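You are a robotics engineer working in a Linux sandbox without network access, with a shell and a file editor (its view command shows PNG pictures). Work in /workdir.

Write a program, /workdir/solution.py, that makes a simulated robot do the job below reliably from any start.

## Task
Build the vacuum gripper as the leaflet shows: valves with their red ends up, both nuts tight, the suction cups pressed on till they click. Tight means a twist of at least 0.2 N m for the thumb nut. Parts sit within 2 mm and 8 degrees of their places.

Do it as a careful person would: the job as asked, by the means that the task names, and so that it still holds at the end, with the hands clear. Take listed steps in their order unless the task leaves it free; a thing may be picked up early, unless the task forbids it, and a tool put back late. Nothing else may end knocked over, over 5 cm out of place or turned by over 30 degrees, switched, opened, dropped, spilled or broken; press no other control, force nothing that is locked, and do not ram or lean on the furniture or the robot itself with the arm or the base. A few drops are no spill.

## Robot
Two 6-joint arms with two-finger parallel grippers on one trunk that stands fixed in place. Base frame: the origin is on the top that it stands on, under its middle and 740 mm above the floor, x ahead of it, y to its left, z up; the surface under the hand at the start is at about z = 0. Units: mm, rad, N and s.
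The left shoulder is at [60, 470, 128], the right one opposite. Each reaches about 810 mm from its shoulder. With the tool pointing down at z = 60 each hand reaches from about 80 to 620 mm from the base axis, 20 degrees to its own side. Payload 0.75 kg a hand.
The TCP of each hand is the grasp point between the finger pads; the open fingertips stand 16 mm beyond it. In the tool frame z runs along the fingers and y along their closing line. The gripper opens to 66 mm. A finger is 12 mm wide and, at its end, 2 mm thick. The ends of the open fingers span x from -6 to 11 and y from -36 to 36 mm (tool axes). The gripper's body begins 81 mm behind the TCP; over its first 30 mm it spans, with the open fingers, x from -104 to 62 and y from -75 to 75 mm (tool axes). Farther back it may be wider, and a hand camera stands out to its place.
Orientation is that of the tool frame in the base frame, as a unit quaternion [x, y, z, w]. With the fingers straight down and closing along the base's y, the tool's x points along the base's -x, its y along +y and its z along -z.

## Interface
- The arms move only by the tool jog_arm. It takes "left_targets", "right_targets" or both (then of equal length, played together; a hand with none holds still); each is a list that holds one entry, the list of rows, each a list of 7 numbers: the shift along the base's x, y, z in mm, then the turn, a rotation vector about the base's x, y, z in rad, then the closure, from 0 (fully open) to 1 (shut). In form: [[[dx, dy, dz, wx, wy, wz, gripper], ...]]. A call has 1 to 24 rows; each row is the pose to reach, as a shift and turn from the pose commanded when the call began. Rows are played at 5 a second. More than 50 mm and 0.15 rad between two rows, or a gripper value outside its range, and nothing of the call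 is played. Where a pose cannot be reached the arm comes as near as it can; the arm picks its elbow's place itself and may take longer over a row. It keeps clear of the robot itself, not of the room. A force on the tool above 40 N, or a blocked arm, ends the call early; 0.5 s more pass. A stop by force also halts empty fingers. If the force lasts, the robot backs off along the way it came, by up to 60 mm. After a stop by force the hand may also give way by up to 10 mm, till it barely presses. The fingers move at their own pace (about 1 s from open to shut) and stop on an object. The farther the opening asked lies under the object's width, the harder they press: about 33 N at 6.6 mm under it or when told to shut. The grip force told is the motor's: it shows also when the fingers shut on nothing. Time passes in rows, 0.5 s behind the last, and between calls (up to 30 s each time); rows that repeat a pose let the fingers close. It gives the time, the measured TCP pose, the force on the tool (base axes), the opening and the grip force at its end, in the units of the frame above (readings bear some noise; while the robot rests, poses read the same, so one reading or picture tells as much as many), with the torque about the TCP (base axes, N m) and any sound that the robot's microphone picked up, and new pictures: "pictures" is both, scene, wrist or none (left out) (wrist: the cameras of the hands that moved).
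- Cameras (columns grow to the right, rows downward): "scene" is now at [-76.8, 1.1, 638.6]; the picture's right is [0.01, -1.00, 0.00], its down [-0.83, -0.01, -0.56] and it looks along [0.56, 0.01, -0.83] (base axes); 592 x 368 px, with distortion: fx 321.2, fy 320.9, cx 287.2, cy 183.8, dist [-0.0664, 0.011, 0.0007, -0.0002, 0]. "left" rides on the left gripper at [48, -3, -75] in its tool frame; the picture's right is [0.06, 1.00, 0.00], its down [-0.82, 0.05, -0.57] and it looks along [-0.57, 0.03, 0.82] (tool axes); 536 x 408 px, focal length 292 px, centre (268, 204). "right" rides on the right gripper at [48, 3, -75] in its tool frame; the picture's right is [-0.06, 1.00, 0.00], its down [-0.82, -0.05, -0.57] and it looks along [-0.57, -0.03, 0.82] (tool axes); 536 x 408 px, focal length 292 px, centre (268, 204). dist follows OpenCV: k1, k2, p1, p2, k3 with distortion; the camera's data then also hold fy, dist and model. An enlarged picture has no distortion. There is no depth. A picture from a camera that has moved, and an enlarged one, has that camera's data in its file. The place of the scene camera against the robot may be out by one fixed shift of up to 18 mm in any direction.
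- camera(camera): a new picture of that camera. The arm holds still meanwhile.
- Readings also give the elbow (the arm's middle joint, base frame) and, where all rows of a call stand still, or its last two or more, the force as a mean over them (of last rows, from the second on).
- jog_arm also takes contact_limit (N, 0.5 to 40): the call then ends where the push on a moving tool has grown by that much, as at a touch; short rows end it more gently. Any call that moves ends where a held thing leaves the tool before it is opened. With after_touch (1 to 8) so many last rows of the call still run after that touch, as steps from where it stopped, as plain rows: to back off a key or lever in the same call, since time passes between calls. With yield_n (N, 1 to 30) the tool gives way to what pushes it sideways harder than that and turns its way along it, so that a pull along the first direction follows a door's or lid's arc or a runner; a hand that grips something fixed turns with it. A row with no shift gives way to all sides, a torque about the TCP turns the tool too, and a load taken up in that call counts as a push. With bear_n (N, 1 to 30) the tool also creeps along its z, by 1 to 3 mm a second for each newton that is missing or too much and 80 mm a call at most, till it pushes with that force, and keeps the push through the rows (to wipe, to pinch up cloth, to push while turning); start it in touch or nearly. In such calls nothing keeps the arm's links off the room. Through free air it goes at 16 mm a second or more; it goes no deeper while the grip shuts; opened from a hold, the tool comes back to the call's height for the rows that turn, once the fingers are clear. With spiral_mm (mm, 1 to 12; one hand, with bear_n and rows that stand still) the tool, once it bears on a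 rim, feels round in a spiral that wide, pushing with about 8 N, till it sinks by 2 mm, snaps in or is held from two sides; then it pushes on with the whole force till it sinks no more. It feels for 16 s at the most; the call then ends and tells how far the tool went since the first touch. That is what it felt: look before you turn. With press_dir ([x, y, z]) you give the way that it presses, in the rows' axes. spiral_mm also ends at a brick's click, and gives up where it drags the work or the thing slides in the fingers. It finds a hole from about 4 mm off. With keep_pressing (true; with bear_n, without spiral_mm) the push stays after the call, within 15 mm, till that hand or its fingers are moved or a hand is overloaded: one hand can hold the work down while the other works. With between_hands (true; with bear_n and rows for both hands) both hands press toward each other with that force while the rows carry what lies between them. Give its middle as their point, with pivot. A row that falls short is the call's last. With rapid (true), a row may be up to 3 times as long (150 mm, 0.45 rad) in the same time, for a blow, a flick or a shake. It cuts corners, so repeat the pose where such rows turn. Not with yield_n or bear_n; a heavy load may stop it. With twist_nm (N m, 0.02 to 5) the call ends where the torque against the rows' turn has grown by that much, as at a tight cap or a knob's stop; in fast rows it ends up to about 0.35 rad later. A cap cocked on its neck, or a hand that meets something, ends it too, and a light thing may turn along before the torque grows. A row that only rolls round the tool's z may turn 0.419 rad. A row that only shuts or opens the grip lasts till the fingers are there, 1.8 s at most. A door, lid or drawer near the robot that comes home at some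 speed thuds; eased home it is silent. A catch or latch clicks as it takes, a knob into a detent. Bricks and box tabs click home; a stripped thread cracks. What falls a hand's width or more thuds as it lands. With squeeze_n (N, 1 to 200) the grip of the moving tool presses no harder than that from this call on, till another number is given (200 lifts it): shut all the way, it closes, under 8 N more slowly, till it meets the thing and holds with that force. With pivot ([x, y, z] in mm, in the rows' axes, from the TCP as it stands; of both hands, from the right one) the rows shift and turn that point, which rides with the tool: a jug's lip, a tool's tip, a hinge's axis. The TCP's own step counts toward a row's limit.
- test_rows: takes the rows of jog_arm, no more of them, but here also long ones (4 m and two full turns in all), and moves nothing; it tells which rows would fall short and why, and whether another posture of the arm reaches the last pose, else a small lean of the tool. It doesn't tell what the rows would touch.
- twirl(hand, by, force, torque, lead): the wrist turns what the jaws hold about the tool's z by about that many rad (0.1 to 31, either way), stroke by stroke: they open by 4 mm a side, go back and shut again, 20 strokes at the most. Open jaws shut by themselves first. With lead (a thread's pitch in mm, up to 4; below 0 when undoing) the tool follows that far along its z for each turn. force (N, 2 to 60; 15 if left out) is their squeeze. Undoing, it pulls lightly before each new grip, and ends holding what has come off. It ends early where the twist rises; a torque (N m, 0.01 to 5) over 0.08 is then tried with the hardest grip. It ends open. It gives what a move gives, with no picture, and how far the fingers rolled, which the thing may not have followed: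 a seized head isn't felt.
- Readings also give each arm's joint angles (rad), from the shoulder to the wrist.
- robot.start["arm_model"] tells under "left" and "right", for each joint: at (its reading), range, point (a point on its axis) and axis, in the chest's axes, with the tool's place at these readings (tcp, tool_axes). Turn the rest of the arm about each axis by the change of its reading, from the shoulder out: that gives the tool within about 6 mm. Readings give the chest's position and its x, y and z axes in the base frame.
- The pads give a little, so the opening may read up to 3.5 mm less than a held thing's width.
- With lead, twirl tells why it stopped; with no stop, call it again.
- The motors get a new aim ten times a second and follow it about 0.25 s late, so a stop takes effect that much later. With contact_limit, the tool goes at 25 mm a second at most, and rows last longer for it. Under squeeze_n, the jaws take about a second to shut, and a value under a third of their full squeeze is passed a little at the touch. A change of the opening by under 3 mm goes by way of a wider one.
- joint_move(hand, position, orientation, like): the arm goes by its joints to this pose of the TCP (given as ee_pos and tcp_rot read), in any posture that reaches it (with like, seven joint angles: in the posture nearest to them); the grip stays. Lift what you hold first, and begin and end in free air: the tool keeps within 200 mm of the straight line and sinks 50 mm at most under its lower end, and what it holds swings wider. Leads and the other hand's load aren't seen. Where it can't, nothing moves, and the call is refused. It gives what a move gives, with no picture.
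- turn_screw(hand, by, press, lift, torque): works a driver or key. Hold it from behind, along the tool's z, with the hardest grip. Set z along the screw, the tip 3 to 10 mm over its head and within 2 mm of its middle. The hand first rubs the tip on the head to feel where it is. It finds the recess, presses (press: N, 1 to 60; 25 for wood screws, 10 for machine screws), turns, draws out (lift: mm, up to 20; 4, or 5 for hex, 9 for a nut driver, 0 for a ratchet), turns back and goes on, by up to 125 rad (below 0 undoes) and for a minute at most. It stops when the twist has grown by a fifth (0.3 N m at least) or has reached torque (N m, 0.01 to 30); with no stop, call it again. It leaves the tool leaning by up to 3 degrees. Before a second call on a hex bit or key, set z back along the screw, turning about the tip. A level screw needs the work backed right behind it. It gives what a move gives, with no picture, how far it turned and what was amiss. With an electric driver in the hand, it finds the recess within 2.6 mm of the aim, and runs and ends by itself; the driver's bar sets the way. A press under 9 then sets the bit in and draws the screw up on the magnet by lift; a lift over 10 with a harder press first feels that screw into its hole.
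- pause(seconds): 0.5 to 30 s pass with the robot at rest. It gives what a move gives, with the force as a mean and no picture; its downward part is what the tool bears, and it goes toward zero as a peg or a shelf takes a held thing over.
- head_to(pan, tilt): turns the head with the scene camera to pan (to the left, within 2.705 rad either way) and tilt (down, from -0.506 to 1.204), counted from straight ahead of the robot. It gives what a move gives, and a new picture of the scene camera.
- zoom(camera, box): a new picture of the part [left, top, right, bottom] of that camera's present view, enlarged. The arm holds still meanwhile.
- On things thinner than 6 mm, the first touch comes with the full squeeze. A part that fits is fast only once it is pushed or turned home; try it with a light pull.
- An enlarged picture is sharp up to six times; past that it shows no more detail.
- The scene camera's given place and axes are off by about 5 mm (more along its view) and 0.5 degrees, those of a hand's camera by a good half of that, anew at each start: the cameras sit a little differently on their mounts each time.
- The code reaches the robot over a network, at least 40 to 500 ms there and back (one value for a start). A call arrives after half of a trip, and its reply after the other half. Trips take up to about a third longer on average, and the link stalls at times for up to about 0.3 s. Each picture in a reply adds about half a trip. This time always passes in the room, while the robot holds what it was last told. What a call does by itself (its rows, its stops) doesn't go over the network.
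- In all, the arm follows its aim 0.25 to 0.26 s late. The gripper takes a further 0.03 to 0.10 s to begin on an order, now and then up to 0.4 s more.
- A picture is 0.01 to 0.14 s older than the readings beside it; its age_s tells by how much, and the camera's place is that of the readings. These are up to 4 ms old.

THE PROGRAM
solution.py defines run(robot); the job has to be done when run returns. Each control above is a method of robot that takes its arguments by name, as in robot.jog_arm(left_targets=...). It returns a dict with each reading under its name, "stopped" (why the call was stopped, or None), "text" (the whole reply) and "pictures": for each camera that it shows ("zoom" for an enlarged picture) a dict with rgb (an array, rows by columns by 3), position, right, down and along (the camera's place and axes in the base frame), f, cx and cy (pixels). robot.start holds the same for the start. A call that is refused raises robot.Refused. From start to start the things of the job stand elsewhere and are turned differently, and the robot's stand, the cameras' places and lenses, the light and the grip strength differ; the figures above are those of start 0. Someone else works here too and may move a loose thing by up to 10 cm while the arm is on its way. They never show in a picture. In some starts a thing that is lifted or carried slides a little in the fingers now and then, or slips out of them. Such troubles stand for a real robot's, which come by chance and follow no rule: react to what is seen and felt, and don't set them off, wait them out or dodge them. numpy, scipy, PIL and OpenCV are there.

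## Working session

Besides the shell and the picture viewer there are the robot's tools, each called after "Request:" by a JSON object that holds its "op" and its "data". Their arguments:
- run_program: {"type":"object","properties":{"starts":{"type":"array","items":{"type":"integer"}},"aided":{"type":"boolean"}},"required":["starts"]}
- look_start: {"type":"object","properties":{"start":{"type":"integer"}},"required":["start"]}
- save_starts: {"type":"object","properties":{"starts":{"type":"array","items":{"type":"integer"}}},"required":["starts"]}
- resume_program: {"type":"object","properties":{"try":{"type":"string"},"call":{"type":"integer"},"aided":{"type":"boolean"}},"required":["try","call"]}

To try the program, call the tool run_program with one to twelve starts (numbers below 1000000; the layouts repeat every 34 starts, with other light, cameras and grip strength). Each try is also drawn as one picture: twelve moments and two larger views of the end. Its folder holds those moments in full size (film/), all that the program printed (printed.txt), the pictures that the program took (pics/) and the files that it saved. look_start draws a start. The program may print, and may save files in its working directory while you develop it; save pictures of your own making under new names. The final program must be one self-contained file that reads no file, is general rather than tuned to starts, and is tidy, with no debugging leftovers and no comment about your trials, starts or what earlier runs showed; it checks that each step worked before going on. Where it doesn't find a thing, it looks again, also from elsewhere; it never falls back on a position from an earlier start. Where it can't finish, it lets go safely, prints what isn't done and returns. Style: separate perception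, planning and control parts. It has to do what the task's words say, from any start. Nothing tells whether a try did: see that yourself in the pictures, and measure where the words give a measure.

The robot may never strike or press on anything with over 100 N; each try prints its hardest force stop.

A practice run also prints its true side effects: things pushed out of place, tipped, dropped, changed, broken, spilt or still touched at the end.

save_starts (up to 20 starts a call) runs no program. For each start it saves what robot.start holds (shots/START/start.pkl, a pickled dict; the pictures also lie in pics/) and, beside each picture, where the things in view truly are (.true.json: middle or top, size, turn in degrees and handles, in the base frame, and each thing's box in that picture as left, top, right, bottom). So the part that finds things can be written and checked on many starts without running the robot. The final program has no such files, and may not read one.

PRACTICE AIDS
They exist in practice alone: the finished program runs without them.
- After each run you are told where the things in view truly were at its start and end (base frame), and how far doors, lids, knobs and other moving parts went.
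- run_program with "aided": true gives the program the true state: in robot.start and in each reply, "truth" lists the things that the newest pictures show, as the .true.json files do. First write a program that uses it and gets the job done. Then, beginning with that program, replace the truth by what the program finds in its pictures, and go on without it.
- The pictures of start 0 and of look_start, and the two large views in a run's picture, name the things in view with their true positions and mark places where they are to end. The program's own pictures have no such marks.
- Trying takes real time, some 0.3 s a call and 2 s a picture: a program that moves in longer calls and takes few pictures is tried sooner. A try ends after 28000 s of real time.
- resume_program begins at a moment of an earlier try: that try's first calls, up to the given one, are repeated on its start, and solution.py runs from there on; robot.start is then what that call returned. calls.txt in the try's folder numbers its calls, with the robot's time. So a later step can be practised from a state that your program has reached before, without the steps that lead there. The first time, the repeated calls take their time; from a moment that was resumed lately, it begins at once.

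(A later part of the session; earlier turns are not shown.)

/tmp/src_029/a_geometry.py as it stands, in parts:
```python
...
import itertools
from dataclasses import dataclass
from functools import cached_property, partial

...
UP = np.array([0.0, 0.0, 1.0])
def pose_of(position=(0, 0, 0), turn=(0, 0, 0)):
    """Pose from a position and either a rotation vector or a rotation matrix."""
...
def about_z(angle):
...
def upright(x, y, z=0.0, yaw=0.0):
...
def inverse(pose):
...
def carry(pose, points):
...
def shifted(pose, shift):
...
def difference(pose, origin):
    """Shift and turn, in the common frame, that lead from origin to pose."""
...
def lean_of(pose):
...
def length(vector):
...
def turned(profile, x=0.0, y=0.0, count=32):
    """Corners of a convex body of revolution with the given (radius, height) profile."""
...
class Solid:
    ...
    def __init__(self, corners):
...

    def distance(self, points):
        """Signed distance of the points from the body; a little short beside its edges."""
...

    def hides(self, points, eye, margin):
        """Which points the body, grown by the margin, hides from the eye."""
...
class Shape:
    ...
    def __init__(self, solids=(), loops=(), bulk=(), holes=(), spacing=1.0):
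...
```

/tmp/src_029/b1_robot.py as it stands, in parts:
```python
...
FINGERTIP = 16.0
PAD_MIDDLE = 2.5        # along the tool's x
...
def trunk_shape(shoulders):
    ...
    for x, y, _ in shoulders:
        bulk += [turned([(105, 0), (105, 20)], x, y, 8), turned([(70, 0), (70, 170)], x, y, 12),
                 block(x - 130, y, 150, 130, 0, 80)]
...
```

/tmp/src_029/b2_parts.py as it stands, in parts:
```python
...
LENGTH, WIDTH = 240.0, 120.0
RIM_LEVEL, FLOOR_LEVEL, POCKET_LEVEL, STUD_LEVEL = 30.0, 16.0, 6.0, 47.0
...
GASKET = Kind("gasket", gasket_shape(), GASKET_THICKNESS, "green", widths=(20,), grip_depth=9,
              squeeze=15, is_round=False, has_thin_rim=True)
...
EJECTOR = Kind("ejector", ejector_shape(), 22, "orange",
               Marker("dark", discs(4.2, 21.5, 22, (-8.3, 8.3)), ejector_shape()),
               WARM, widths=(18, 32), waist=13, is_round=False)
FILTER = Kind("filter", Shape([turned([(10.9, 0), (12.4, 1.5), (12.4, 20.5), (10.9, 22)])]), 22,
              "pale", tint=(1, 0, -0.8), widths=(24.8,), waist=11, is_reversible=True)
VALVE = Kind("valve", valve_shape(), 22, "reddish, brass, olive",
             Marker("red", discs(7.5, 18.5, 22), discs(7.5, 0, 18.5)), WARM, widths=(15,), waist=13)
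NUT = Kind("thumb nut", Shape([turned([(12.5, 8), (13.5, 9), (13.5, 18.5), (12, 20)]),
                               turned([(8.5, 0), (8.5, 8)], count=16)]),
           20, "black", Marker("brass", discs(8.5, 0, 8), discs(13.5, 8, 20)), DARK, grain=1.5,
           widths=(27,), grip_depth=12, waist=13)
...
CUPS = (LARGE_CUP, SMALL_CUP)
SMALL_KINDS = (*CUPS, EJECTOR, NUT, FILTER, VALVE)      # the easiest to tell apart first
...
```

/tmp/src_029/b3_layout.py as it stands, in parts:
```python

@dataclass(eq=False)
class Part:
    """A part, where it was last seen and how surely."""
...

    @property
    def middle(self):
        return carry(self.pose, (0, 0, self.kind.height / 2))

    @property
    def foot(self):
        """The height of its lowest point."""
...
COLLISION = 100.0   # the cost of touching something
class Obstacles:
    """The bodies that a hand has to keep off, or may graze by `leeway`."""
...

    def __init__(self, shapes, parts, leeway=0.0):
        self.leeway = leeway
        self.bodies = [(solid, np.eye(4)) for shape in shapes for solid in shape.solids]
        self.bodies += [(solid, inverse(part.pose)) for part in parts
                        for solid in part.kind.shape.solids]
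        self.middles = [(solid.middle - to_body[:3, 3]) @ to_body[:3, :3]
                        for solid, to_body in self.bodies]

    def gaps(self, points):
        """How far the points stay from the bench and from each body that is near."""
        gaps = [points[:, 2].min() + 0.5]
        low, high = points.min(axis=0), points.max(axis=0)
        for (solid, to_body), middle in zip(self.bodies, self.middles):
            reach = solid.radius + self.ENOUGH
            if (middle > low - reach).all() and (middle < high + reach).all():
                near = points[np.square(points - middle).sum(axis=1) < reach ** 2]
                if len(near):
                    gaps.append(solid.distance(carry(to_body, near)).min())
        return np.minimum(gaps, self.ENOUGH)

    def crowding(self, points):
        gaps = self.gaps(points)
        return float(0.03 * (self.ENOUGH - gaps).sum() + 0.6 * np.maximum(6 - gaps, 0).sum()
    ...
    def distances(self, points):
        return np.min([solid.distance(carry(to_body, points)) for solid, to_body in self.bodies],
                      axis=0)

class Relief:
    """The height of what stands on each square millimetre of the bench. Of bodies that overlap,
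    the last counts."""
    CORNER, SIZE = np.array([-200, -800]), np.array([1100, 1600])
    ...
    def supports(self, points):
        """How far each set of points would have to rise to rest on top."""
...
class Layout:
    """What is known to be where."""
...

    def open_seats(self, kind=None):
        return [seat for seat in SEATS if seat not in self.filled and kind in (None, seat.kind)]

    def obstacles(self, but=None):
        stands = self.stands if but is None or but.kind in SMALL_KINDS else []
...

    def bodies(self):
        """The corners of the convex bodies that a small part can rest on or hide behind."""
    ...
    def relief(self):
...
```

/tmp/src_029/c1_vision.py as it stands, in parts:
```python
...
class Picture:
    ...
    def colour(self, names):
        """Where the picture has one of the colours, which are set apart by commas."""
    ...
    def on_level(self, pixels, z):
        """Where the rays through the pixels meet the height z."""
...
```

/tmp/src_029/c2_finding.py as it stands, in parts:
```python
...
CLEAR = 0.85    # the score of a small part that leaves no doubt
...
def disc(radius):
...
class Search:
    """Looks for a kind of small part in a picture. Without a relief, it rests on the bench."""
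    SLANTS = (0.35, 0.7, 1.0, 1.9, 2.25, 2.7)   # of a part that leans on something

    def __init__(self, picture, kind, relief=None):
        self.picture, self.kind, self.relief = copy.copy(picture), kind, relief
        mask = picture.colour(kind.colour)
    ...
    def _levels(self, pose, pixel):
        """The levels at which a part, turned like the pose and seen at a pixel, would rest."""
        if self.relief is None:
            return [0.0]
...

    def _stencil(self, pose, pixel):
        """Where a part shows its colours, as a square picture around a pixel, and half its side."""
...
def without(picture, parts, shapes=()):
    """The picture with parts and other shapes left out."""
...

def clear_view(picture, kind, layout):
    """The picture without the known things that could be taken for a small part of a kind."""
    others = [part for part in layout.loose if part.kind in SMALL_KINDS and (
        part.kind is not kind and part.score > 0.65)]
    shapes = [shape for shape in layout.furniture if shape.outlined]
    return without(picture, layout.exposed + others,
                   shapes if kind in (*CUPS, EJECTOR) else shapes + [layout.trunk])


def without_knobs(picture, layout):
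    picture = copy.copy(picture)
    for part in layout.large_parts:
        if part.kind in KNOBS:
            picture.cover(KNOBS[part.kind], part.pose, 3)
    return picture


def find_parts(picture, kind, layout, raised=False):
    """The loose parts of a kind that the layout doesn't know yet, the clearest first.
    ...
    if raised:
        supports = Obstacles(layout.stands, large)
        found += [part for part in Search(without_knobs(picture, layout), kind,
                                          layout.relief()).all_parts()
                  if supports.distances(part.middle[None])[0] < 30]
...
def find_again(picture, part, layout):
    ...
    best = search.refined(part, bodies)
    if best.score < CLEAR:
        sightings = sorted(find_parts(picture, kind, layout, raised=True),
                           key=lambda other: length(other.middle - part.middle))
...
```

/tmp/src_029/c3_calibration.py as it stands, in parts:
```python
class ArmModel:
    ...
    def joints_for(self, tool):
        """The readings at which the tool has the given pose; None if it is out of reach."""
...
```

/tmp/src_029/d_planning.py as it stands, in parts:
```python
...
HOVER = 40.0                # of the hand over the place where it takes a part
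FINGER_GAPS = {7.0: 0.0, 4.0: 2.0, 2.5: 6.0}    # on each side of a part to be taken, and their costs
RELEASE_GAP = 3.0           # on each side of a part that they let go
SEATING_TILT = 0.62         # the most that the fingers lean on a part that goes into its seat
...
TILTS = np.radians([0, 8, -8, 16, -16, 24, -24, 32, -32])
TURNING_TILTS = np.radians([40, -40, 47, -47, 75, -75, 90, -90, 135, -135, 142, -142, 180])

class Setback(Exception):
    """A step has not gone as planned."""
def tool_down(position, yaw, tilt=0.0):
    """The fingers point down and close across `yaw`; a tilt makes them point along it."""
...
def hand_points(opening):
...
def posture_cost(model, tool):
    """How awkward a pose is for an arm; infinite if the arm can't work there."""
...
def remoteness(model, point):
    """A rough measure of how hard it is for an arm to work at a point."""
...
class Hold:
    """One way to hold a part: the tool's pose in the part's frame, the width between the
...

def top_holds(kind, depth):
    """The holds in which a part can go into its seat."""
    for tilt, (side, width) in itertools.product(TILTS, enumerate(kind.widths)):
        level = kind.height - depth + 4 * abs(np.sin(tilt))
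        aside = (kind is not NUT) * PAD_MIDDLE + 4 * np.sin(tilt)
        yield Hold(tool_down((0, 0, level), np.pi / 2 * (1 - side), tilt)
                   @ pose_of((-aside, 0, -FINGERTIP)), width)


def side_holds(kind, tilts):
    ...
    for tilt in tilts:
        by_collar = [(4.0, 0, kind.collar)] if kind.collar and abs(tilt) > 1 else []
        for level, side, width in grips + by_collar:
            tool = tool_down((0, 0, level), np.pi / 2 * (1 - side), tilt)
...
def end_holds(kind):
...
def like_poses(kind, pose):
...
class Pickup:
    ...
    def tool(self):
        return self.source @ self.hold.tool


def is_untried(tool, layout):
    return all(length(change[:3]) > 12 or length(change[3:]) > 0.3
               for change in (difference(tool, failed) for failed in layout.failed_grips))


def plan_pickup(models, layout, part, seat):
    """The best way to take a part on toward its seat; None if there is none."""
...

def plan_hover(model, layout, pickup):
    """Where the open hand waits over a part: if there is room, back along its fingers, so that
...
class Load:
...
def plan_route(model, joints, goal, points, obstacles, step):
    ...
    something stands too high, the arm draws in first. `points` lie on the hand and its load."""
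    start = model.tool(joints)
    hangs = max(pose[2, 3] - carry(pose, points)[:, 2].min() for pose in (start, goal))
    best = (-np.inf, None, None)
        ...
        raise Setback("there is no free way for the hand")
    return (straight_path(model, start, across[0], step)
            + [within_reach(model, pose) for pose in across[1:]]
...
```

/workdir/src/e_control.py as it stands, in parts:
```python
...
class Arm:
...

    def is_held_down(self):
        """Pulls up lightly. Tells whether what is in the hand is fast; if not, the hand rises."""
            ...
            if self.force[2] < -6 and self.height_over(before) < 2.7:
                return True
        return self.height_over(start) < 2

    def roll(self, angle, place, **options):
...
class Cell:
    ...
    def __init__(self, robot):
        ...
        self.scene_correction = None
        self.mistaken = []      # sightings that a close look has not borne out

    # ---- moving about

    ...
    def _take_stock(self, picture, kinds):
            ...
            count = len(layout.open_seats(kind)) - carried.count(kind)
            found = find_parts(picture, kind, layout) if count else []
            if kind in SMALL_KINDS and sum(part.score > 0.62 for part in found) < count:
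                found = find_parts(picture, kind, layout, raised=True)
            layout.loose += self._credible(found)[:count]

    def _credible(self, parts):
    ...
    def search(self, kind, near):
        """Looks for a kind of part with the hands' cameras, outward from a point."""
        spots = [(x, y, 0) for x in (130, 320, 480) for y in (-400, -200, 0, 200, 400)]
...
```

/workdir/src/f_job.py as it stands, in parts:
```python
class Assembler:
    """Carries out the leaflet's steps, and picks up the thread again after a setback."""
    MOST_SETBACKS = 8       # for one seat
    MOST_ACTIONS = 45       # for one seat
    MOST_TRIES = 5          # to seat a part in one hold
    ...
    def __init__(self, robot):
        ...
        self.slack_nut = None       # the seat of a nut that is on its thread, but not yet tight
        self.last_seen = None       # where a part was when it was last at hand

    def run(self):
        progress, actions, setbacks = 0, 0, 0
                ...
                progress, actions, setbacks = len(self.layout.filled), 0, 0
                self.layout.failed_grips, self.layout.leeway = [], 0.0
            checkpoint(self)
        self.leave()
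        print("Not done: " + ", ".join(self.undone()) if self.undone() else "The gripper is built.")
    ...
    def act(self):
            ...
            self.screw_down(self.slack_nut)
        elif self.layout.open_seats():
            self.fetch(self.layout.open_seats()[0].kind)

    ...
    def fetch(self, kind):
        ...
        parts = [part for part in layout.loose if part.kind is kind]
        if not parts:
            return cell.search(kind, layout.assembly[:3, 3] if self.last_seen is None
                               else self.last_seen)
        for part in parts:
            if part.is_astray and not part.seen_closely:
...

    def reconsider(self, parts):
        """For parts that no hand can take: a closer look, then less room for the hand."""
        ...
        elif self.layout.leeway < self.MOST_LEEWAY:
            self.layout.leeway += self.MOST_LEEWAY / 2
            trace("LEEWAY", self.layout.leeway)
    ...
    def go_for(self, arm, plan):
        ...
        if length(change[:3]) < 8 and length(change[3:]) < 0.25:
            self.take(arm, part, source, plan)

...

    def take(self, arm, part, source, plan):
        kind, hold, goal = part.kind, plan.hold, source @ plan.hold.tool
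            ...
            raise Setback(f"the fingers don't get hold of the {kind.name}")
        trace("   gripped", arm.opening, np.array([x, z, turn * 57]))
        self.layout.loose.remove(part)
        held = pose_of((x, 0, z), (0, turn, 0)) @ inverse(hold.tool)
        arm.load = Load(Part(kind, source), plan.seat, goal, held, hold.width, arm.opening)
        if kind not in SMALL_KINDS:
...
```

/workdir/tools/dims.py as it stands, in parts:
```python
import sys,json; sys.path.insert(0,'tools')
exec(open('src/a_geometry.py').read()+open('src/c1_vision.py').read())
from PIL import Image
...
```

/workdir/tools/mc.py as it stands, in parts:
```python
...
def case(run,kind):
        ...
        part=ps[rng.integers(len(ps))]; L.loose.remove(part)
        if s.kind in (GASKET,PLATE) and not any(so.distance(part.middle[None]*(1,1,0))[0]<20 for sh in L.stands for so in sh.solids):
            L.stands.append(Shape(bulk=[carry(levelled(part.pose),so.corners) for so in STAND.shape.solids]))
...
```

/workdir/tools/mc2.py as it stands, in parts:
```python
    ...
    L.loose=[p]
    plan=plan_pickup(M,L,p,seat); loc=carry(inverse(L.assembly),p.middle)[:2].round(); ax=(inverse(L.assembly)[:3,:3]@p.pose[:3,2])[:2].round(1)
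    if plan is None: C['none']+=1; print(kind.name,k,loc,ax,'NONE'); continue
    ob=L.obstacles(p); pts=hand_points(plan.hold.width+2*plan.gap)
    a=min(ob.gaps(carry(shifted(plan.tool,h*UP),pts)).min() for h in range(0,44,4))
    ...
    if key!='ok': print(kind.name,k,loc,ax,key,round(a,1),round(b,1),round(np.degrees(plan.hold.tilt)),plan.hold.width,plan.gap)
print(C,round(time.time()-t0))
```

View /workdir/v/a.png

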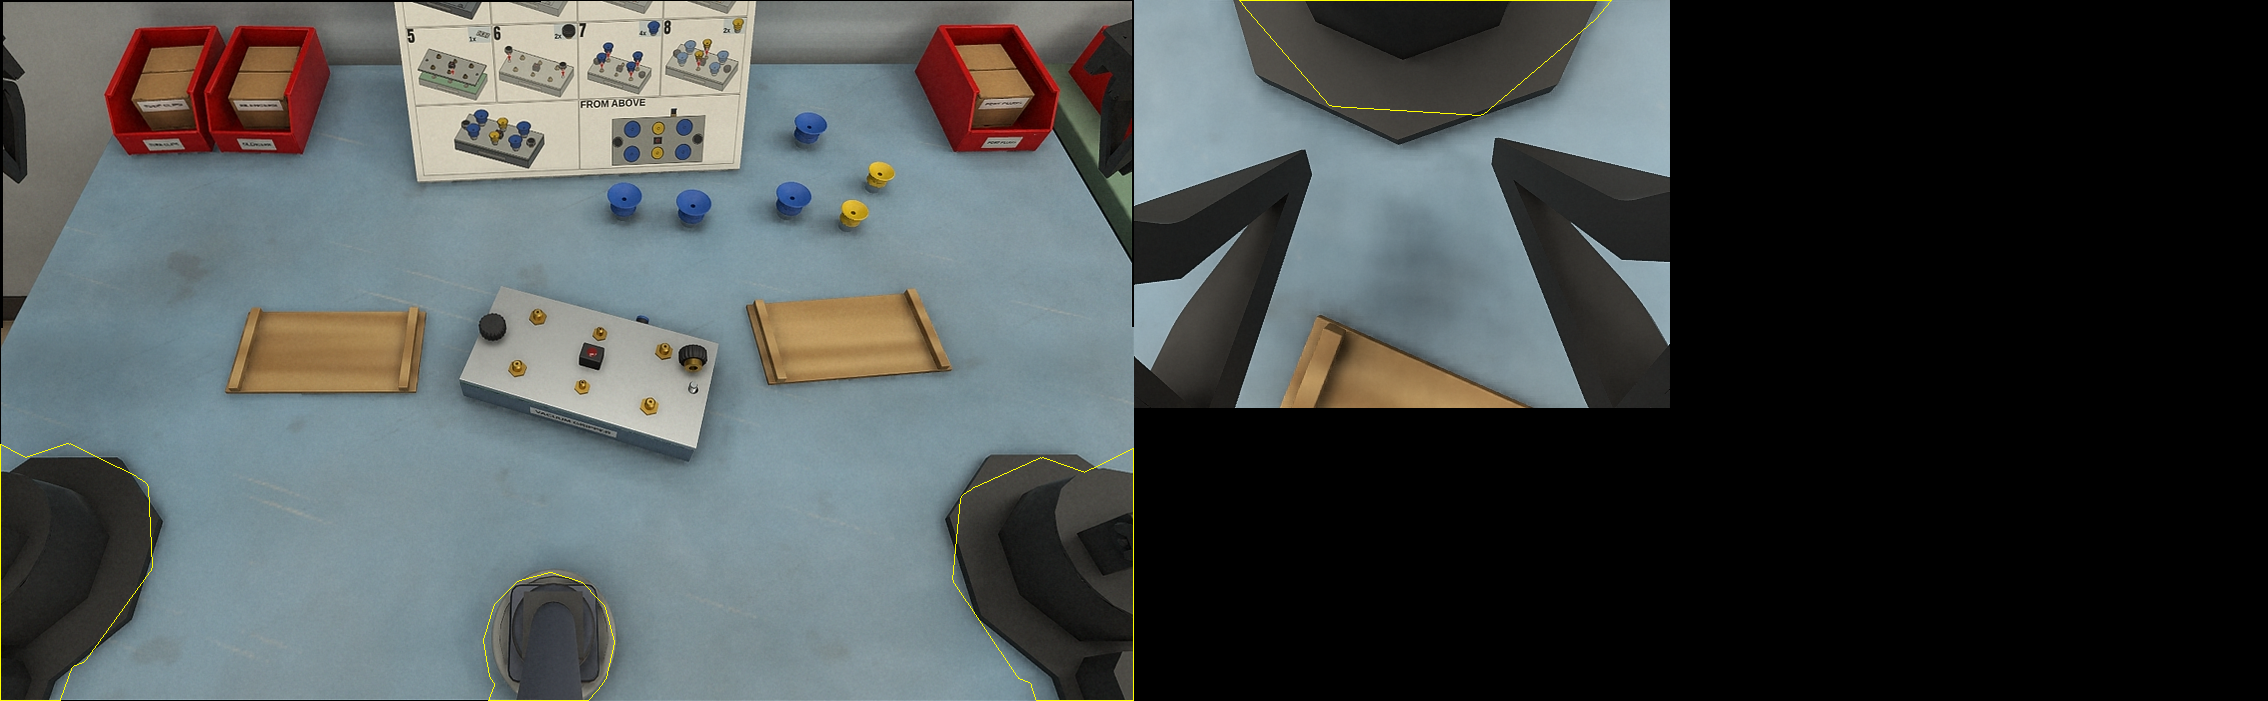

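```bash
cd /workdir && cat > /tmp/e.py <<'E'
exec(open('/workdir/tools/ed.py').read())
sub('b1_robot.py',"turned([(105, 0), (105, 20)], x, y, 8)","turned([(114, 0), (114, 15)], x, y, 16)")

# ---- layout: two reliefs, finer obstacles
btw('b3_layout.py','    def bodies(self):',None,'''    def bodies(self, but=()):
        """The corners of the convex bodies that a small part can rest on or hide behind."""
        return [solid.corners for stand in self.stands for solid in stand.solids] + [
            carry(part.pose, solid.corners) for part in self.large_parts + self.exposed
            for solid in part.kind.shape.solids if part.kind not in but]

    def reliefs(self):
        """What a small part can rest on. It may lie under the rims of cups, or on top of them."""
        pockets = [carry(self.assembly @ seat.pose, seat.kind.shape.corners * (1.2, 1.2, 0))
                   for seat in self.open_seats() if seat.pose[2, 3] < FLOOR_LEVEL]
        has_cups = any(seat.kind in CUPS for seat in self.filled)
        return [Relief(sorted(self.bodies(but), key=lambda corners: corners[:, 2].max()) + pockets)
                for but in (CUPS, ())[:1 + has_cups]]
''')
sub('c2_finding.py','Without a relief, it rests on the bench.','Without reliefs, it rests on the bench.')
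sub('c2_finding.py','''relief=None):
        self.picture, self.kind, self.relief = copy.copy(picture), kind, relief''','''reliefs=()):
        self.picture, self.kind, self.reliefs = copy.copy(picture), kind, reliefs''')
btw('c2_finding.py','        if self.relief is None:','    def _stencil','''        if not self.reliefs:
            return [0.0]
        part, levels = Part(self.kind, pose), np.arange(80.0)
        points = (carry(pose, self.kind.shape.skin) - part.middle) * (0.8, 0.8, 1)
        centres = self.picture.on_level(pixel, levels[:, None] + part.middle[2] - part.foot)
        rises = [relief.supports(points + centres[:, None]) for relief in self.reliefs]
        return np.unique(np.concatenate([np.round(levels + rise)[abs(rise) < abs(rise).min() + 0.8]
                                         for rise in rises]))

''')
sub('c2_finding.py','layout.relief()','layout.reliefs()',0)
sub('c2_finding.py','Obstacles(layout.stands, large)','Obstacles(layout.stands, large + layout.exposed)')
btw('c2_finding.py','def clear_view','def without_knobs','''def clear_view(picture, kind, layout):
    """The picture without the known things that could hide a small part of a kind, or be taken
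    for one."""
    known = layout.exposed + [part for part in layout.loose if part.kind in SMALL_KINDS
                              and part.kind is not kind and part.score > 0.65]
    unlike = [part for part in known if {part.kind, kind} == set(CUPS)]
    cleared = without(picture, unlike)
    if unlike:
        in_front = cv2.dilate(picture.colour(kind.colour), disc(3))
        cleared.covered = picture.covered | cleared.covered & (1 - in_front)
    shapes = [shape for shape in layout.furniture if shape.outlined]
    return without(cleared, [part for part in known if part not in unlike],
                   shapes if kind in (*CUPS, EJECTOR) else shapes + [layout.trunk])


''')
sub('e_control.py','''            found = find_parts(picture, kind, layout) if count else []
            if kind in SMALL_KINDS and sum(part.score > 0.62 for part in found) < count:
                found = find_parts(picture, kind, layout, raised=True)
''','''            found = find_parts(picture, kind, layout) if count else []
            least = CLEAR if kind is layout.due else 0.62
            if kind in SMALL_KINDS and sum(part.score > least for part in found) < count:
                found = find_parts(picture, kind, layout, raised=True)
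''')
sub('b3_layout.py','''    def open_seats(self, kind=None):''','''    @property
    def due(self):
        """The kind of part that the leaflet asks for next."""
        return next((seat.kind for seat in self.open_seats()), None)

    def open_seats(self, kind=None):''')
sub('f_job.py','''        elif self.layout.open_seats():
            self.fetch(self.layout.open_seats()[0].kind)''','''        elif self.layout.due:
            self.fetch(self.layout.due)''')

# ---- planning
sub('d_planning.py','''TURNING_TILTS = np.radians([40, -40, 47, -47, 75, -75, 90, -90, 135, -135, 142, -142, 180])''',
'''TURNING_TILTS = np.radians(np.outer((40, 47, 62, 75, 90, 105, 120, 135, 142, 180), (1, -1)).ravel())
SIDESTEPS = [about_z(k * np.pi / 4) @ (aside, 0, up)
             for aside in (7, 14, 24) for up in (24, 3) for k in range(8)]''')
sub('d_planning.py','''def top_holds(kind, depth):
    """The holds in which a part can go into its seat."""
    for tilt, (side, width) in itertools.product(TILTS, enumerate(kind.widths)):
        level = kind.height - depth + 4 * abs(np.sin(tilt))
        aside = (kind is not NUT) * PAD_MIDDLE + 4 * np.sin(tilt)
        yield Hold(tool_down((0, 0, level), np.pi / 2 * (1 - side), tilt)
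                   @ pose_of((-aside, 0, -FINGERTIP)), width)
''','''def top_holds(kind):
    """The holds in which a part can go into its seat. The gasket may lie flat on something."""
    depths = (kind.grip_depth, 5.0, 2.5) if kind is GASKET else (kind.grip_depth,)
    for depth, tilt, (side, width) in itertools.product(depths, TILTS, enumerate(kind.widths)):
        level = kind.height - depth + 4 * abs(np.sin(tilt))
        aside = (kind is not NUT) * PAD_MIDDLE + 4 * np.sin(tilt)
        yield Hold(tool_down((0, 0, level), np.pi / 2 * (1 - side), tilt)
                   @ pose_of((-aside, 0, -FINGERTIP)), width, 2 * (kind.grip_depth - depth))
''')
sub('d_planning.py','''        by_collar = [(4.0, 0, kind.collar)] if kind.collar and abs(tilt) > 1 else []
''','''        by_collar = [(level, 0, kind.collar) for level in (3.5, 7.5) if kind.collar and abs(tilt) > 1]
''')
sub('d_planning.py','''@dataclass
class Stroke:''','''def plan_sidestep(points, obstacles):
    """The step that takes points out from under something, so that they can rise, and the room
    that they have on that way. The step is None if they can rise straight away."""
    def rooms(step):
        way = np.r_[np.linspace(3 * UP, step, 3), np.linspace(step, (*step[:2], HOVER), 9)[1:]]
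        return [obstacles.gaps(points + shift).min() for shift in way]

    straight = rooms(3 * UP)
    if min(straight) > min(straight[0], 1.5) - 0.3:
        return None, np.inf
    best = (None, min(straight))
    for step in SIDESTEPS:
        if best[1] < 2.0:
            best = max(best, (step, min(rooms(step)) - 0.03 * length(step[:2])),
                       key=lambda option: option[1])
    return best


@dataclass
class Stroke:''')
btw('d_planning.py','def plan_pickup(','def plan_hover','''def is_workable(pickup, layout):
    """Whether the hand can get to the part, shut on it and bring it away."""
    part, obstacles = pickup.part, layout.obstacles(pickup.part)
    shut = carry(pickup.tool, hand_points(pickup.hold.width))
    if obstacles.gaps(shut).min() < 0.3 - layout.leeway:
        return False
    loaded = np.r_[shut, carry(pickup.source, part.kind.shape.skin)]
    return part.kind not in SMALL_KINDS or (
        plan_sidestep(pickup.open_hand, layout.obstacles())[1] > 0.3 - layout.leeway
        and plan_sidestep(loaded, obstacles)[1] > -1.0 - layout.leeway)


def plan_pickup(models, layout, part, seat):
    """The best way to take a part on toward its seat; None if there is none."""
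    kind, obstacles = part.kind, layout.obstacles(part)
    sources = like_poses(kind, shifted(part.pose, max(-part.foot, 0) * UP))
    holds = list(top_holds(kind))
    if kind in SMALL_KINDS:
        holds += [*side_holds(kind, TURNING_TILTS), *end_holds(kind)]
    stances = []
    for hold in holds:
        untried = [pose for pose in sources if is_untried(pose @ hold.tool, layout)]
        for name, gap in itertools.product(models, FINGER_GAPS):
            cost, source = best_stance(models[name], hold, untried, gap, obstacles)
            if source is not None:
                lean = max(np.pi - lean_of(source @ hold.tool), min(hold.tilt, SEATING_TILT))
                stances.append((cost + hold.cost + 5 * lean + FINGER_GAPS[gap],
                                Pickup(name, part, source, hold, gap, seat)))
    stances.sort(key=lambda stance: stance[0])
    for targets in destinations(models, layout, part, seat):
        bound, best = COLLISION, None
        for cost, pickup in stances:
            if cost < bound:
                model = models[pickup.arm]
                placing, target = best_stance(
                    model, pickup.hold, targets(model, pickup.hold), RELEASE_GAP, obstacles,
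                    bound - cost, model.joints_for(pickup.tool)[5])
                if target is not None and is_workable(pickup, layout):
                    bound, best = cost + placing, pickup
        if best is not None:
            return best
    return None


def plan_next_pickup(models, layout, kind):
    """Shares out the loose parts of a kind among their open seats, and plans for the pair that
    needs the longest reach. Parts that rest on the assembly come before all others.
    None if no hand can take any."""
    parts, seats = [part for part in layout.loose if part.kind is kind], layout.open_seats(kind)
    places = [(layout.assembly @ seat.pose)[:3, 3] for seat in seats]
    effort = np.array([[min(remoteness(model, part.middle) + remoteness(model, place)
                            for model in models.values()) for place in places] for part in parts])
    blocks = np.array([[length((part.middle - place)[:2]) < 25 for place in places]
                       for part in parts])
    pairs = sorted(zip(*linear_sum_assignment(effort - 100 * blocks)), key=lambda pair: -effort[pair])
    first = [(row, column) for row, column in pairs if layout.bears(parts[row])]
    for row, column in first or pairs:
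        pickup = plan_pickup(models, layout, parts[row], seats[column])
        if pickup is not None:
            return pickup
    return None


''')
sub('d_planning.py','''        return self.source @ self.hold.tool

''','''        return self.source @ self.hold.tool

    @property
    def open_hand(self):
        return carry(self.tool, hand_points(self.hold.width + 2 * self.gap))

''')
sub('b3_layout.py','''    def obstacles(self, but=None):''','''    def bears(self, part):
        """Whether a part rests on the assembly."""
        return (abs(carry(inverse(self.assembly), part.middle)[:2]) < (LENGTH / 2, WIDTH / 2)).all()

    def obstacles(self, but=None):''')
sub('d_planning.py','''    start = model.tool(joints)
    hangs =''','''    start, path = model.tool(joints), []
    sidestep, _ = plan_sidestep(carry(start, points), obstacles)
    if sidestep is not None:
        trace("   sidestep out", sidestep, _)
        lifted, start = shifted(start, 3 * UP), shifted(start, sidestep)
        path = straight_path(model, lifted, start, 4.0)
    hangs =''')
sub('d_planning.py','''    return (straight_path(model, start, across[0], step)''','''    return (path + straight_path(model, start, across[0], 8.0 if path else step)''')

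# ---- control
sub('e_control.py','''    def is_held_down(self):''','''    def descend(self, goal, sidestep, sideways):
        """Feels its way down to a pose, if need be from beside it. Tells whether it got there."""
        beside = shifted(goal, 3 * UP if sidestep is None else sidestep)
        above = shifted(beside, (HOVER - 8 + goal[2, 3] - beside[2, 3]) * UP)
        self.move(shifted(above, 8 * UP))
        self.settle(above, 1.5, 4.0)
        if self.lower(beside, 1.5, 8.0, 8.0) > 4:
            return False
        self.move(goal, 4.0)
        self.settle(goal, sideways, 1.2)
        return length(difference(self.tool, goal)[:3]) < 5

    def is_held_down(self):''')
btw('f_job.py','    def take(self','        trace("   gripped"','''    def take(self, arm, plan):
        kind, hold, goal = plan.part.kind, plan.hold, plan.tool
        sidestep = None
        if kind in SMALL_KINDS:
            sidestep, _ = plan_sidestep(plan.open_hand, self.layout.obstacles())
            trace("   sidestep in", sidestep, _) if sidestep is not None else 0
        arm.open_to(hold.width + 2 * plan.gap)
        reached = arm.descend(goal, sidestep, 1.0 if kind is NUT else 1.5)
        x, _, z, _, turn, _ = difference(inverse(arm.tool) @ goal, np.eye(4))
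        if not reached or not arm.grip(kind.squeeze, hold.width):
            trace("   missed", reached, arm.opening, difference(arm.tool, goal)[:3], arm.force)
            raise Setback(f"the fingers don't get hold of the {kind.name}")
''')
sub('f_job.py','''        self.layout.loose.remove(part)
        held =''','''        self.layout.loose.remove(plan.part)
        held =''')
sub('f_job.py','Load(Part(kind, source),','Load(Part(kind, plan.source),')
sub('f_job.py','self.take(arm, part, source, plan)','self.take(arm, replace(plan, part=part, source=source))')
sub('a_geometry.py','from dataclasses import dataclass','from dataclasses import dataclass, replace')
sub('f_job.py','''        if not parts:
            return cell.search(kind, layout.assembly[:3, 3] if self.last_seen is None
                               else self.last_seen)
''','''        if not parts or len(parts) < len(layout.open_seats(kind)) and not self.searched_in_vain:
            return self.search(kind)
''')
sub('f_job.py','''    def reconsider(self, parts):''','''    def search(self, kind):
        """Looks for a missing part, first where one was last at hand. It could be in the way."""
        near = self.layout.assembly[:3, 3] if self.last_seen is None else self.last_seen
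        self.searched_in_vain = not self.cell.search(kind, near)
        if self.searched_in_vain:
            raise Setback(f"a {kind.name} is nowhere to be seen")

    def reconsider(self, parts):''')
sub('f_job.py','''self.layout.leeway += self.MOST_LEEWAY / 2''','''self.layout.leeway += self.MOST_LEEWAY / 4''')
sub('f_job.py','''when it was last at hand
''','''when it was last at hand
        self.searched_in_vain = False
''')
sub('f_job.py','''self.layout.leeway = [], 0.0
''','''self.layout.leeway = [], 0.0
                self.searched_in_vain = False
''')
sub('f_job.py','MOST_SETBACKS = 8 ','MOST_SETBACKS = 12')
sub('f_job.py','MOST_ACTIONS = 45','MOST_ACTIONS = 60')
sub('e_control.py','''"""Looks for a kind of part with the hands' cameras, outward from a point."""''','''"""Looks for a kind of part with the hands' cameras, outward from a point. Tells whether
        it has found one."""''')
sub('e_control.py','''                return
        self.mistaken = []
        raise Setback(f"the {kind.name} is nowhere to be seen")''','''                return True
        self.mistaken = []
        return False''')
E
python /tmp/e.py && ./build.sh tools/exp_full.py && python - <<'E'
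import re
s=open('/workdir/tools/mc2.py').read()
i=s.index("    ob=L.obstacles(p); pts"); j=s.index("print(C,")
s=s[:i]+'''    a=plan_sidestep(plan.open_hand,L.obstacles()); b=plan_sidestep(np.r_[carry(plan.tool,hand_points(plan.hold.width)),carry(plan.source,kind.shape.skin)],L.obstacles(p))
    C['ok',L.leeway,a[0] is not None,b[0] is not None]+=1
'''+s[j:]
s=s.replace("    plan=plan_pickup(M,L,p,seat); loc","    for L.leeway in (0,1.5,3):\n        plan=plan_pickup(M,L,p,seat)\n        if plan: break\n    loc")
open('/workdir/tools/mc2.py','w').write(s)
E
python tools/mc2.py 1 30 & python tools/mc2.py 2 30; wait
```

```text
Counter({('ok', 0, False, False): 15, ('ok', 0, False, True): 6, ('ok', 0, True, True): 3, ('ok', 1.5, False, True): 2, ('ok', 1.5, True, False): 1, ('ok', 0, True, False): 1, ('ok', 1.5, True, True): 1, ('ok', 1.5, False, False): 1}) 370
Still running in the background as job /tmp/bash_jobs.1000/d025477fabfc (pid 9838).
```

```bash
cd /workdir && cat /tmp/bash_jobs.1000/d025477fabfc/stdout; python -m cProfile -s cumtime tools/mc2.py 2 8 | head -40 | cut -c1-150
```

```text
Counter({('ok', 0, False, False): 15, ('ok', 0, False, True): 6, ('ok', 0, True, True): 3, ('ok', 1.5, False, True): 2, ('ok', 1.5, True, False): 1, ('ok', 0, True, False): 1, ('ok', 1.5, True, True): 1, ('ok', 1.5, False, False): 1}) 370
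Counter({('ok', 0, False, False): 13, ('ok', 0, False, True): 8, ('ok', 1.5, False, True): 3, ('ok', 0, True, True): 2, ('ok', 1.5, False, False): 2, ('ok', 3, True, True): 1, ('ok', 0, True, False): 1}) 652
Counter({('ok', 0, False, False): 4, ('ok', 0, False, True): 2, ('ok', 0, True, True): 1, ('ok', 1.5, False, True): 1}) 78
         30794884 function calls (30777630 primitive calls) in 78.598 seconds

   Ordered by: cumulative time

   ncalls  tottime  percall  cumtime  percall filename:lineno(function)
    537/1    0.059    0.000   78.604   78.604 {built-in method builtins.exec}
        1    0.011    0.011   78.604   78.604 mc2.py:1(<module>)
        9    0.070    0.008   74.037    8.226 <string>:1768(plan_pickup)
    25123   18.625    0.001   58.291    0.002 <string>:562(gaps)
     7288    0.612    0.000   55.282    0.008 <string>:1593(best_stance)
    16021    0.211    0.000   38.510    0.002 <string>:574(crowding)
  5421502   29.318    0.000   29.318    0.000 {method 'reduce' of 'numpy.ufunc' objects}
       48    0.009    0.000   20.327    0.423 <string>:1615(plan_sidestep)
      826    0.120    0.000   20.291    0.025 <string>:1618(rooms)
       16    0.001    0.000   17.855    1.116 <string>:1756(is_workable)
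  1024722    0.428    0.000   17.614    0.000 {method 'sum' of 'numpy.ndarray' objects}
  1024722    0.250    0.000   17.187    0.000 _methods.py:49(_sum)
    65292    0.309    0.000   14.840    0.000 <string>:1439(joints_for)
    59321    0.321    0.000   13.797    0.000 <string>:1523(posture_cost)
       28    0.000    0.000   11.992    0.428 <string>:1720(destinations)
       10    0.005    0.001   11.918    1.192 <string>:1708(bench_poses)
  968/422    0.003    0.000   11.701    0.028 {built-in method builtins.any}
      912    0.005    0.000   11.700    0.013 <string>:1715(<genexpr>)
      546    0.006    0.000   11.696    0.021 <string>:1699(is_easy_to_turn)
     2209    0.008    0.000   11.493    0.005 <string>:1704(<genexpr>)
   528312    4.119    0.000   11.005    0.000 <string>:168(distance)
   112314    0.375    0.000   10.294    0.000 <string>:1414(joint_errors)
   112314    1.440    0.000    8.355    0.000 <string>:282(weight_torques)
   553499    0.230    0.000    7.704    0.000 {method 'max' of 'numpy.ndarray' objects}
   553587    0.135    0.000    7.474    0.000 _methods.py:41(_amax)
  3176091    1.205    0.000    5.341    0.000 {method 'all' of 'numpy.ndarray' objects}
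   112314    1.714    0.000    4.731    0.000 <string>:264(links)
  3176091    0.773    0.000    4.137    0.000 _methods.py:66(_all)
   611801    3.418    0.000    3.537    0.000 <string>:53(carry)
   384820    0.745    0.000    2.774    0.000 <string>:26(pose_of)
       72    0.005    0.000    2.629    0.037 __init__.py:1(<module>)
    65292    1.373    0.000    2.197    0.000 <string>:292(solve)
   112314    0.375    0.000    2.184    0.000 {built-in method builtins.sum}
   645179    0.292    0.000    2.100    0.000 {method 'min' of 'numpy.ndarray' objects}
```

```bash
cd /workdir && cat > /tmp/e.py <<'E'
exec(open('/workdir/tools/ed.py').read())
btw('b3_layout.py','    def __init__(self, shapes, parts, leeway=0.0):','    def crowding','''    def __init__(self, shapes, parts, leeway=0.0):
        self.leeway = leeway
        placed = [(solid, np.eye(4)) for shape in shapes for solid in shape.solids]
        placed += [(solid, part.pose) for part in parts for solid in part.kind.shape.solids]
        self.planes = [solid.planes @ inverse(pose) for solid, pose in placed]
        corners = [carry(pose, solid.corners) for solid, pose in placed]
        self.low = np.reshape([body.min(axis=0) for body in corners], (-1, 3)) - self.ENOUGH
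        self.high = np.reshape([body.max(axis=0) for body in corners], (-1, 3)) + self.ENOUGH

    def gaps(self, points):
        """How far the points stay from the bench and from each body that is near."""
        points = np.ascontiguousarray(points.T)
        gaps = [points[2].min() + 0.5]
        overlaps = (self.low < points.max(axis=1)) & (self.high > points.min(axis=1))
        for index in np.flatnonzero(overlaps.all(axis=1)):
            inside = (points > self.low[index, :, None]) & (points < self.high[index, :, None])
            near, planes = points[:, inside.all(axis=0)], self.planes[index]
            if near.size:
                gaps.append((planes[:, :3] @ near + planes[:, 3:]).max(axis=0).min())
        return np.minimum(gaps, self.ENOUGH)

''')
btw('b3_layout.py','''        return np.min([solid.distance(carry(to_body''','''

class Relief''','''        """Signed distance of each point from the bodies; a little short beside their edges."""
        return np.min([(points @ planes[:, :3].T + planes[:, 3]).max(axis=1)
                       for planes in self.planes], axis=0)
''')
btw('a_geometry.py','    def distance(self, points):','    def hides','')
sub('d_planning.py','''    stances.sort(key=lambda stance: stance[0])
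    for targets''','''    stances.sort(key=lambda stance: stance[0])
    workable = cache(partial(is_workable, layout=layout))
    for targets''')
sub('d_planning.py','is_workable(pickup, layout):\n                    bound','workable(pickup):\n                    bound')
sub('d_planning.py','@dataclass\nclass Pickup','@dataclass(eq=False)\nclass Pickup')
sub('a_geometry.py','import cached_property','import cache, cached_property')
E
python /tmp/e.py; grep -n "\.distance(" src/* tools/*.py | cut -c1-100; sed -i 's/any(so.distance(part.middle\[None\]\*(1,1,0))\[0\]<20 for sh in L.stands for so in sh.solids)/(L.stands and Obstacles(L.stands,[]).distances(part.middle[None]*(1,1,0))[0]<20)/' tools/mc.py;  python -m cProfile -s tottime tools/mc2.py 2 8 | head -16 | cut -c1-150
```

```text
tools/mc.py:24:        if s.kind in (GASKET,PLATE) and not any(so.distance(part.middle[None]*(1,1,0)
Counter({('ok', 0, False, False): 4, ('ok', 0, False, True): 2, ('ok', 0, True, True): 1, ('ok', 1.5, False, True): 1}) 28
         17507972 function calls (17490719 primitive calls) in 28.428 seconds

   Ordered by: internal time

   ncalls  tottime  percall  cumtime  percall filename:lineno(function)
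    21885    7.997    0.000   11.729    0.001 <string>:559(gaps)
  1793585    2.876    0.000    2.876    0.000 {method 'reduce' of 'numpy.ufunc' objects}
   112370    1.497    0.000    4.155    0.000 <string>:260(links)
   449480    1.390    0.000    1.569    0.000 <string>:284(<genexpr>)
  1556667    1.273    0.000    1.273    0.000 {built-in method numpy.array}
   112370    1.257    0.000    7.306    0.000 <string>:278(weight_torques)
    65320    1.100    0.000    1.761    0.000 <string>:288(solve)
   120384    0.957    0.000    1.408    0.000 _index_tricks_impl.py:344(__getitem__)
   200401    0.844    0.000    0.844    0.000 {Rodrigues}
   397614    0.778    0.000    1.204    0.000 <string>:35(about_z)
```

```bash
cd /workdir && cat > tools/exp_cups.py <<'E'


START = int(os.getcwd().split('start')[1])
RUN = int(os.path.basename(os.getcwd()).split('_')[0])
RNG = np.random.default_rng(START + 1000 * RUN)
JOB, LEFT, DONE = [], [], set()
_follow, _obstacles, _act, _deliver = Arm.follow, Layout.obstacles, Assembler.act, Assembler.deliver


def obstacles(self, but=None):
    keep = self.loose
    self.loose = keep + LEFT
    try:
        return _obstacles(self, but)
    finally:
        self.loose = keep


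def act(self):
    L = self.layout
    while not self.in_doubt and L.due in (EJECTOR, FILTER, VALVE, NUT):
        kind = L.due
        L.filled += L.open_seats(kind)
        LEFT.extend(p for p in L.loose if p.kind is kind)
        L.loose = [p for p in L.loose if p.kind is not kind]
    _act(self)


def deliver(self, arm):
    L, load = self.layout, arm.load
    if load.part.kind is GASKET and "gasket" not in DONE:
        DONE.add("gasket")
        ob = L.obstacles()
        for _ in range(3000):
            pose = upright(RNG.uniform(120, 480), RNG.uniform(-400, 400), 0, RNG.uniform(-3.2, 3.2))
            tool = shifted(pose @ inverse(load.held), 9 * UP)
            if posture_cost(arm.model, tool) < 1.5 and ob.distances(carry(pose, GASKET.shape.skin)).min() > 6:
                self.cell.travel(arm, shifted(tool, 20 * UP))
                arm.move(tool)
                self.let_go(arm)
                trace("DROPPED gasket flat", pose[:3, 3])
                raise Setback("test drop")
    _deliver(self, arm)


def follow(self, path):
    load = self.load
    if load and load.tries == 1 and len(path) > 6 and load.part.kind in CUPS:
        L = JOB[0].layout
        over = [k for k, q in enumerate(path) if k > 1 and (abs(carry(inverse(L.assembly), self.model.tool(q)[:3, 3])[:2]) < (105, 45)).all()]
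        if len(L.filled) not in DONE and over:
            DONE.add(len(L.filled))
            k = int(over[RNG.integers(len(over))])
            _follow(self, path[:k + 1])
            at = self.tool[:3, 3]
            self.set_opening(self.opening + 14)
            aside = np.r_[RNG.normal(0, 15, 2), 8]
            self.move(shifted(self.tool, aside)) if False else _follow(self, straight_path(self.model, self.tool, shifted(self.tool, aside), 30.0))
            _follow(self, straight_path(self.model, self.tool, shifted(self.tool, 30 * UP), 15.0))
            self.closure = 1.0
            self.jog([np.zeros(6)])
            trace("DROPPED", load.part.kind.name, at.round(), k, len(path))
            raise Setback("test drop")
    _follow(self, path)


Arm.follow, Layout.obstacles, Assembler.act, Assembler.deliver = follow, obstacles, act, deliver


def run(robot):
    job = Assembler(Counting(robot))
    JOB.append(job)
    try:
        job.run()
    except Exception:
        trace("CRASH", traceback.format_exc())
        raise
    trace("END", job.undone(), "cpu", time.process_time())
E
./build.sh tools/exp_cups.py && (python tools/mc.py 5 42 & python tools/sight.py 'runs/029_start1[37]' v/b.png cup 2>&1 | tail -30; wait)
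```

```text
0 start13 602 large cup prior [284. -69.  69.] 0 -> [ 4. -1. -4.] lean 3 107 128 [0.84 0.83 0.  ] 0.83 2.4s
1 start13 604 large cup prior [288. -69.  64.] 3 -> [ 0.  1. -0.] lean 4 114 133 [0.86 0.84 0.  ] 0.85 0.0s
2 start13 705 large cup prior [ 351. -105.   18.] 0 -> [19. -5. -0.] lean 75 189 192 [0.98 1.   0.  ] 0.99 1.3s
3 start13 707 large cup prior [ 370. -109.   17.] 75 -> [ 0. -1. -0.] lean 75 115 126 [0.91 0.95 0.  ] 0.93 0.0s
4 start13 720 large cup prior [368. -73.  18.] 0 -> [ 17. -10.  -1.] lean 75 185 195 [0.95 0.99 0.  ] 0.97 1.0s
5 start13 723 large cup prior [385. -83.  17.] 75 -> [-1. -0.  0.] lean 76 143 150 [0.95 0.99 0.  ] 0.97 0.0s
6 start17 542 large cup prior [ 278. -147.   16.] 74 -> [-1.  1. -0.] lean 76 177 192 [0.92 0.99 0.  ] 0.95 0.0s
7 start17 588 large cup prior [ 279. -147.   16.] 77 -> [-1.  1.  2.] lean 75 145 146 [0.99 0.98 0.  ] 0.99 0.0s
8 start17 627 small cup prior [285.  53.  51.] 76 -> [ 0.  2. -0.] lean 76 99 120 [0.82 0.92 0.  ] 0.86 1.1s
9 start17 648 small cup prior [286.  55.  51.] 76 -> [-0. -1. -1.] lean 76 88 103 [0.85 0.91 0.  ] 0.88 0.0s
10 start17 659 small cup prior [286.  55.  51.] 76 -> [-0.  2. -1.] lean 76 101 119 [0.85 0.93 0.  ] 0.88 0.0s
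11 start17 662 small cup prior [287.  56.  50.] 76 -> [ 0.  2. -1.] lean 76 122 135 [0.9  0.91 0.  ] 0.91 0.0s
12 start17 675 small cup prior [287.  56.  50.] 76 -> [-1. -0. -0.] lean 75 89 108 [0.82 0.94 0.  ] 0.87 0.0s
13 start17 684 small cup prior [285.  51.  51.] 76 -> [ 1.  1. -2.] lean 76 100 122 [0.82 0.94 0.  ] 0.87 0.0s
14 start17 688 small cup prior [286.  52.  49.] 76 -> [  9. -14.  13.] lean 138 49 49 [1.   0.89 0.  ] 0.88 3.8s
15 start17 698 small cup prior [284.  70.  51.] 76 -> [-0.  2. -1.] lean 76 91 117 [0.78 0.92 0.  ] 0.83 3.0s
16 start17 701 small cup prior [285.  71.  50.] 76 -> [-0.  2. -0.] lean 76 121 133 [0.91 0.91 0.  ] 0.91 0.0s
17 start17 712 small cup prior [285.  65.  51.] 76 -> [ 1.  2. -2.] lean 76 100 122 [0.82 0.93 0.  ] 0.86 0.0s
18 start17 716 small cup prior [286.  66.  49.] 76 -> [  9. -13.  13.] lean 137 49 49 [1.   0.86 0.  ] 0.87 4.2s
19 start17 731 small cup prior [283.  68.  51.] 76 -> [ 1.  1. -2.] lean 76 100 125 [0.8  0.93 0.  ] 0.85 0.0s
20 start17 734 small cup prior [285.  69.  50.] 76 -> [0. 2. 1.] lean 75 87 90 [0.97 0.88 0.  ] 0.93 0.0s
21 start17 745 small cup prior [285.  66.  51.] 76 -> [-0.  1. -2.] lean 76 100 120 [0.83 0.92 0.  ] 0.87 0.0s
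22 start17 747 small cup prior [285.  67.  49.] 76 -> [-0.  1.  0.] lean 75 106 140 [0.76 0.95 0.  ] 0.84 2.5s
large cup 12 min [ 0.97  0.95  1.    0.    0.02 -0.05] med [0.97 0.96 1.   0.   0.03 2.04] max [1.   0.99 1.   0.   0.04 3.06]
small cup 2 min [0.93 0.88 0.99 0.   0.02 0.58] med [0.95 0.92 0.99 0.   0.02 0.68] max [0.98 0.97 0.99 0.   0.02 0.78]
21.95448136329651Traceback (most recent call last):
  File "/workdir/tools/mc.py", line 52, in <module>
    r=case(run,kind)
  File "/workdir/tools/mc.py", line 28, in case
    R=L.relief()
      ^^^^^^^^
AttributeError: 'Layout' object has no attribute 'relief'. Did you mean: 'reliefs'?
```

```bash
cd /workdir && cat > /tmp/e.py <<'E'
exec(open('/workdir/tools/ed.py').read())
sub('c2_finding.py','''    if best.score < CLEAR:
        sightings''','''    if best.score < CLEAR - 0.12 * part.seen_closely:
        sightings''')
E
python /tmp/e.py; sed -i 's/L.relief()/L.reliefs()[-1]/' tools/mc.py; ./build.sh tools/exp_cups.py && cp -r src /tmp/src_030 && (python tools/mc.py 5 42 & python tools/mc.py 6 42; wait)
```

```text
[(('ok', 1), 13), (('ok', 2), 19), (('ok', 3), 7)] 118
[(('ok', 1), 13), (('ok', 2), 17), (('ok', 3), 11)] 124
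```

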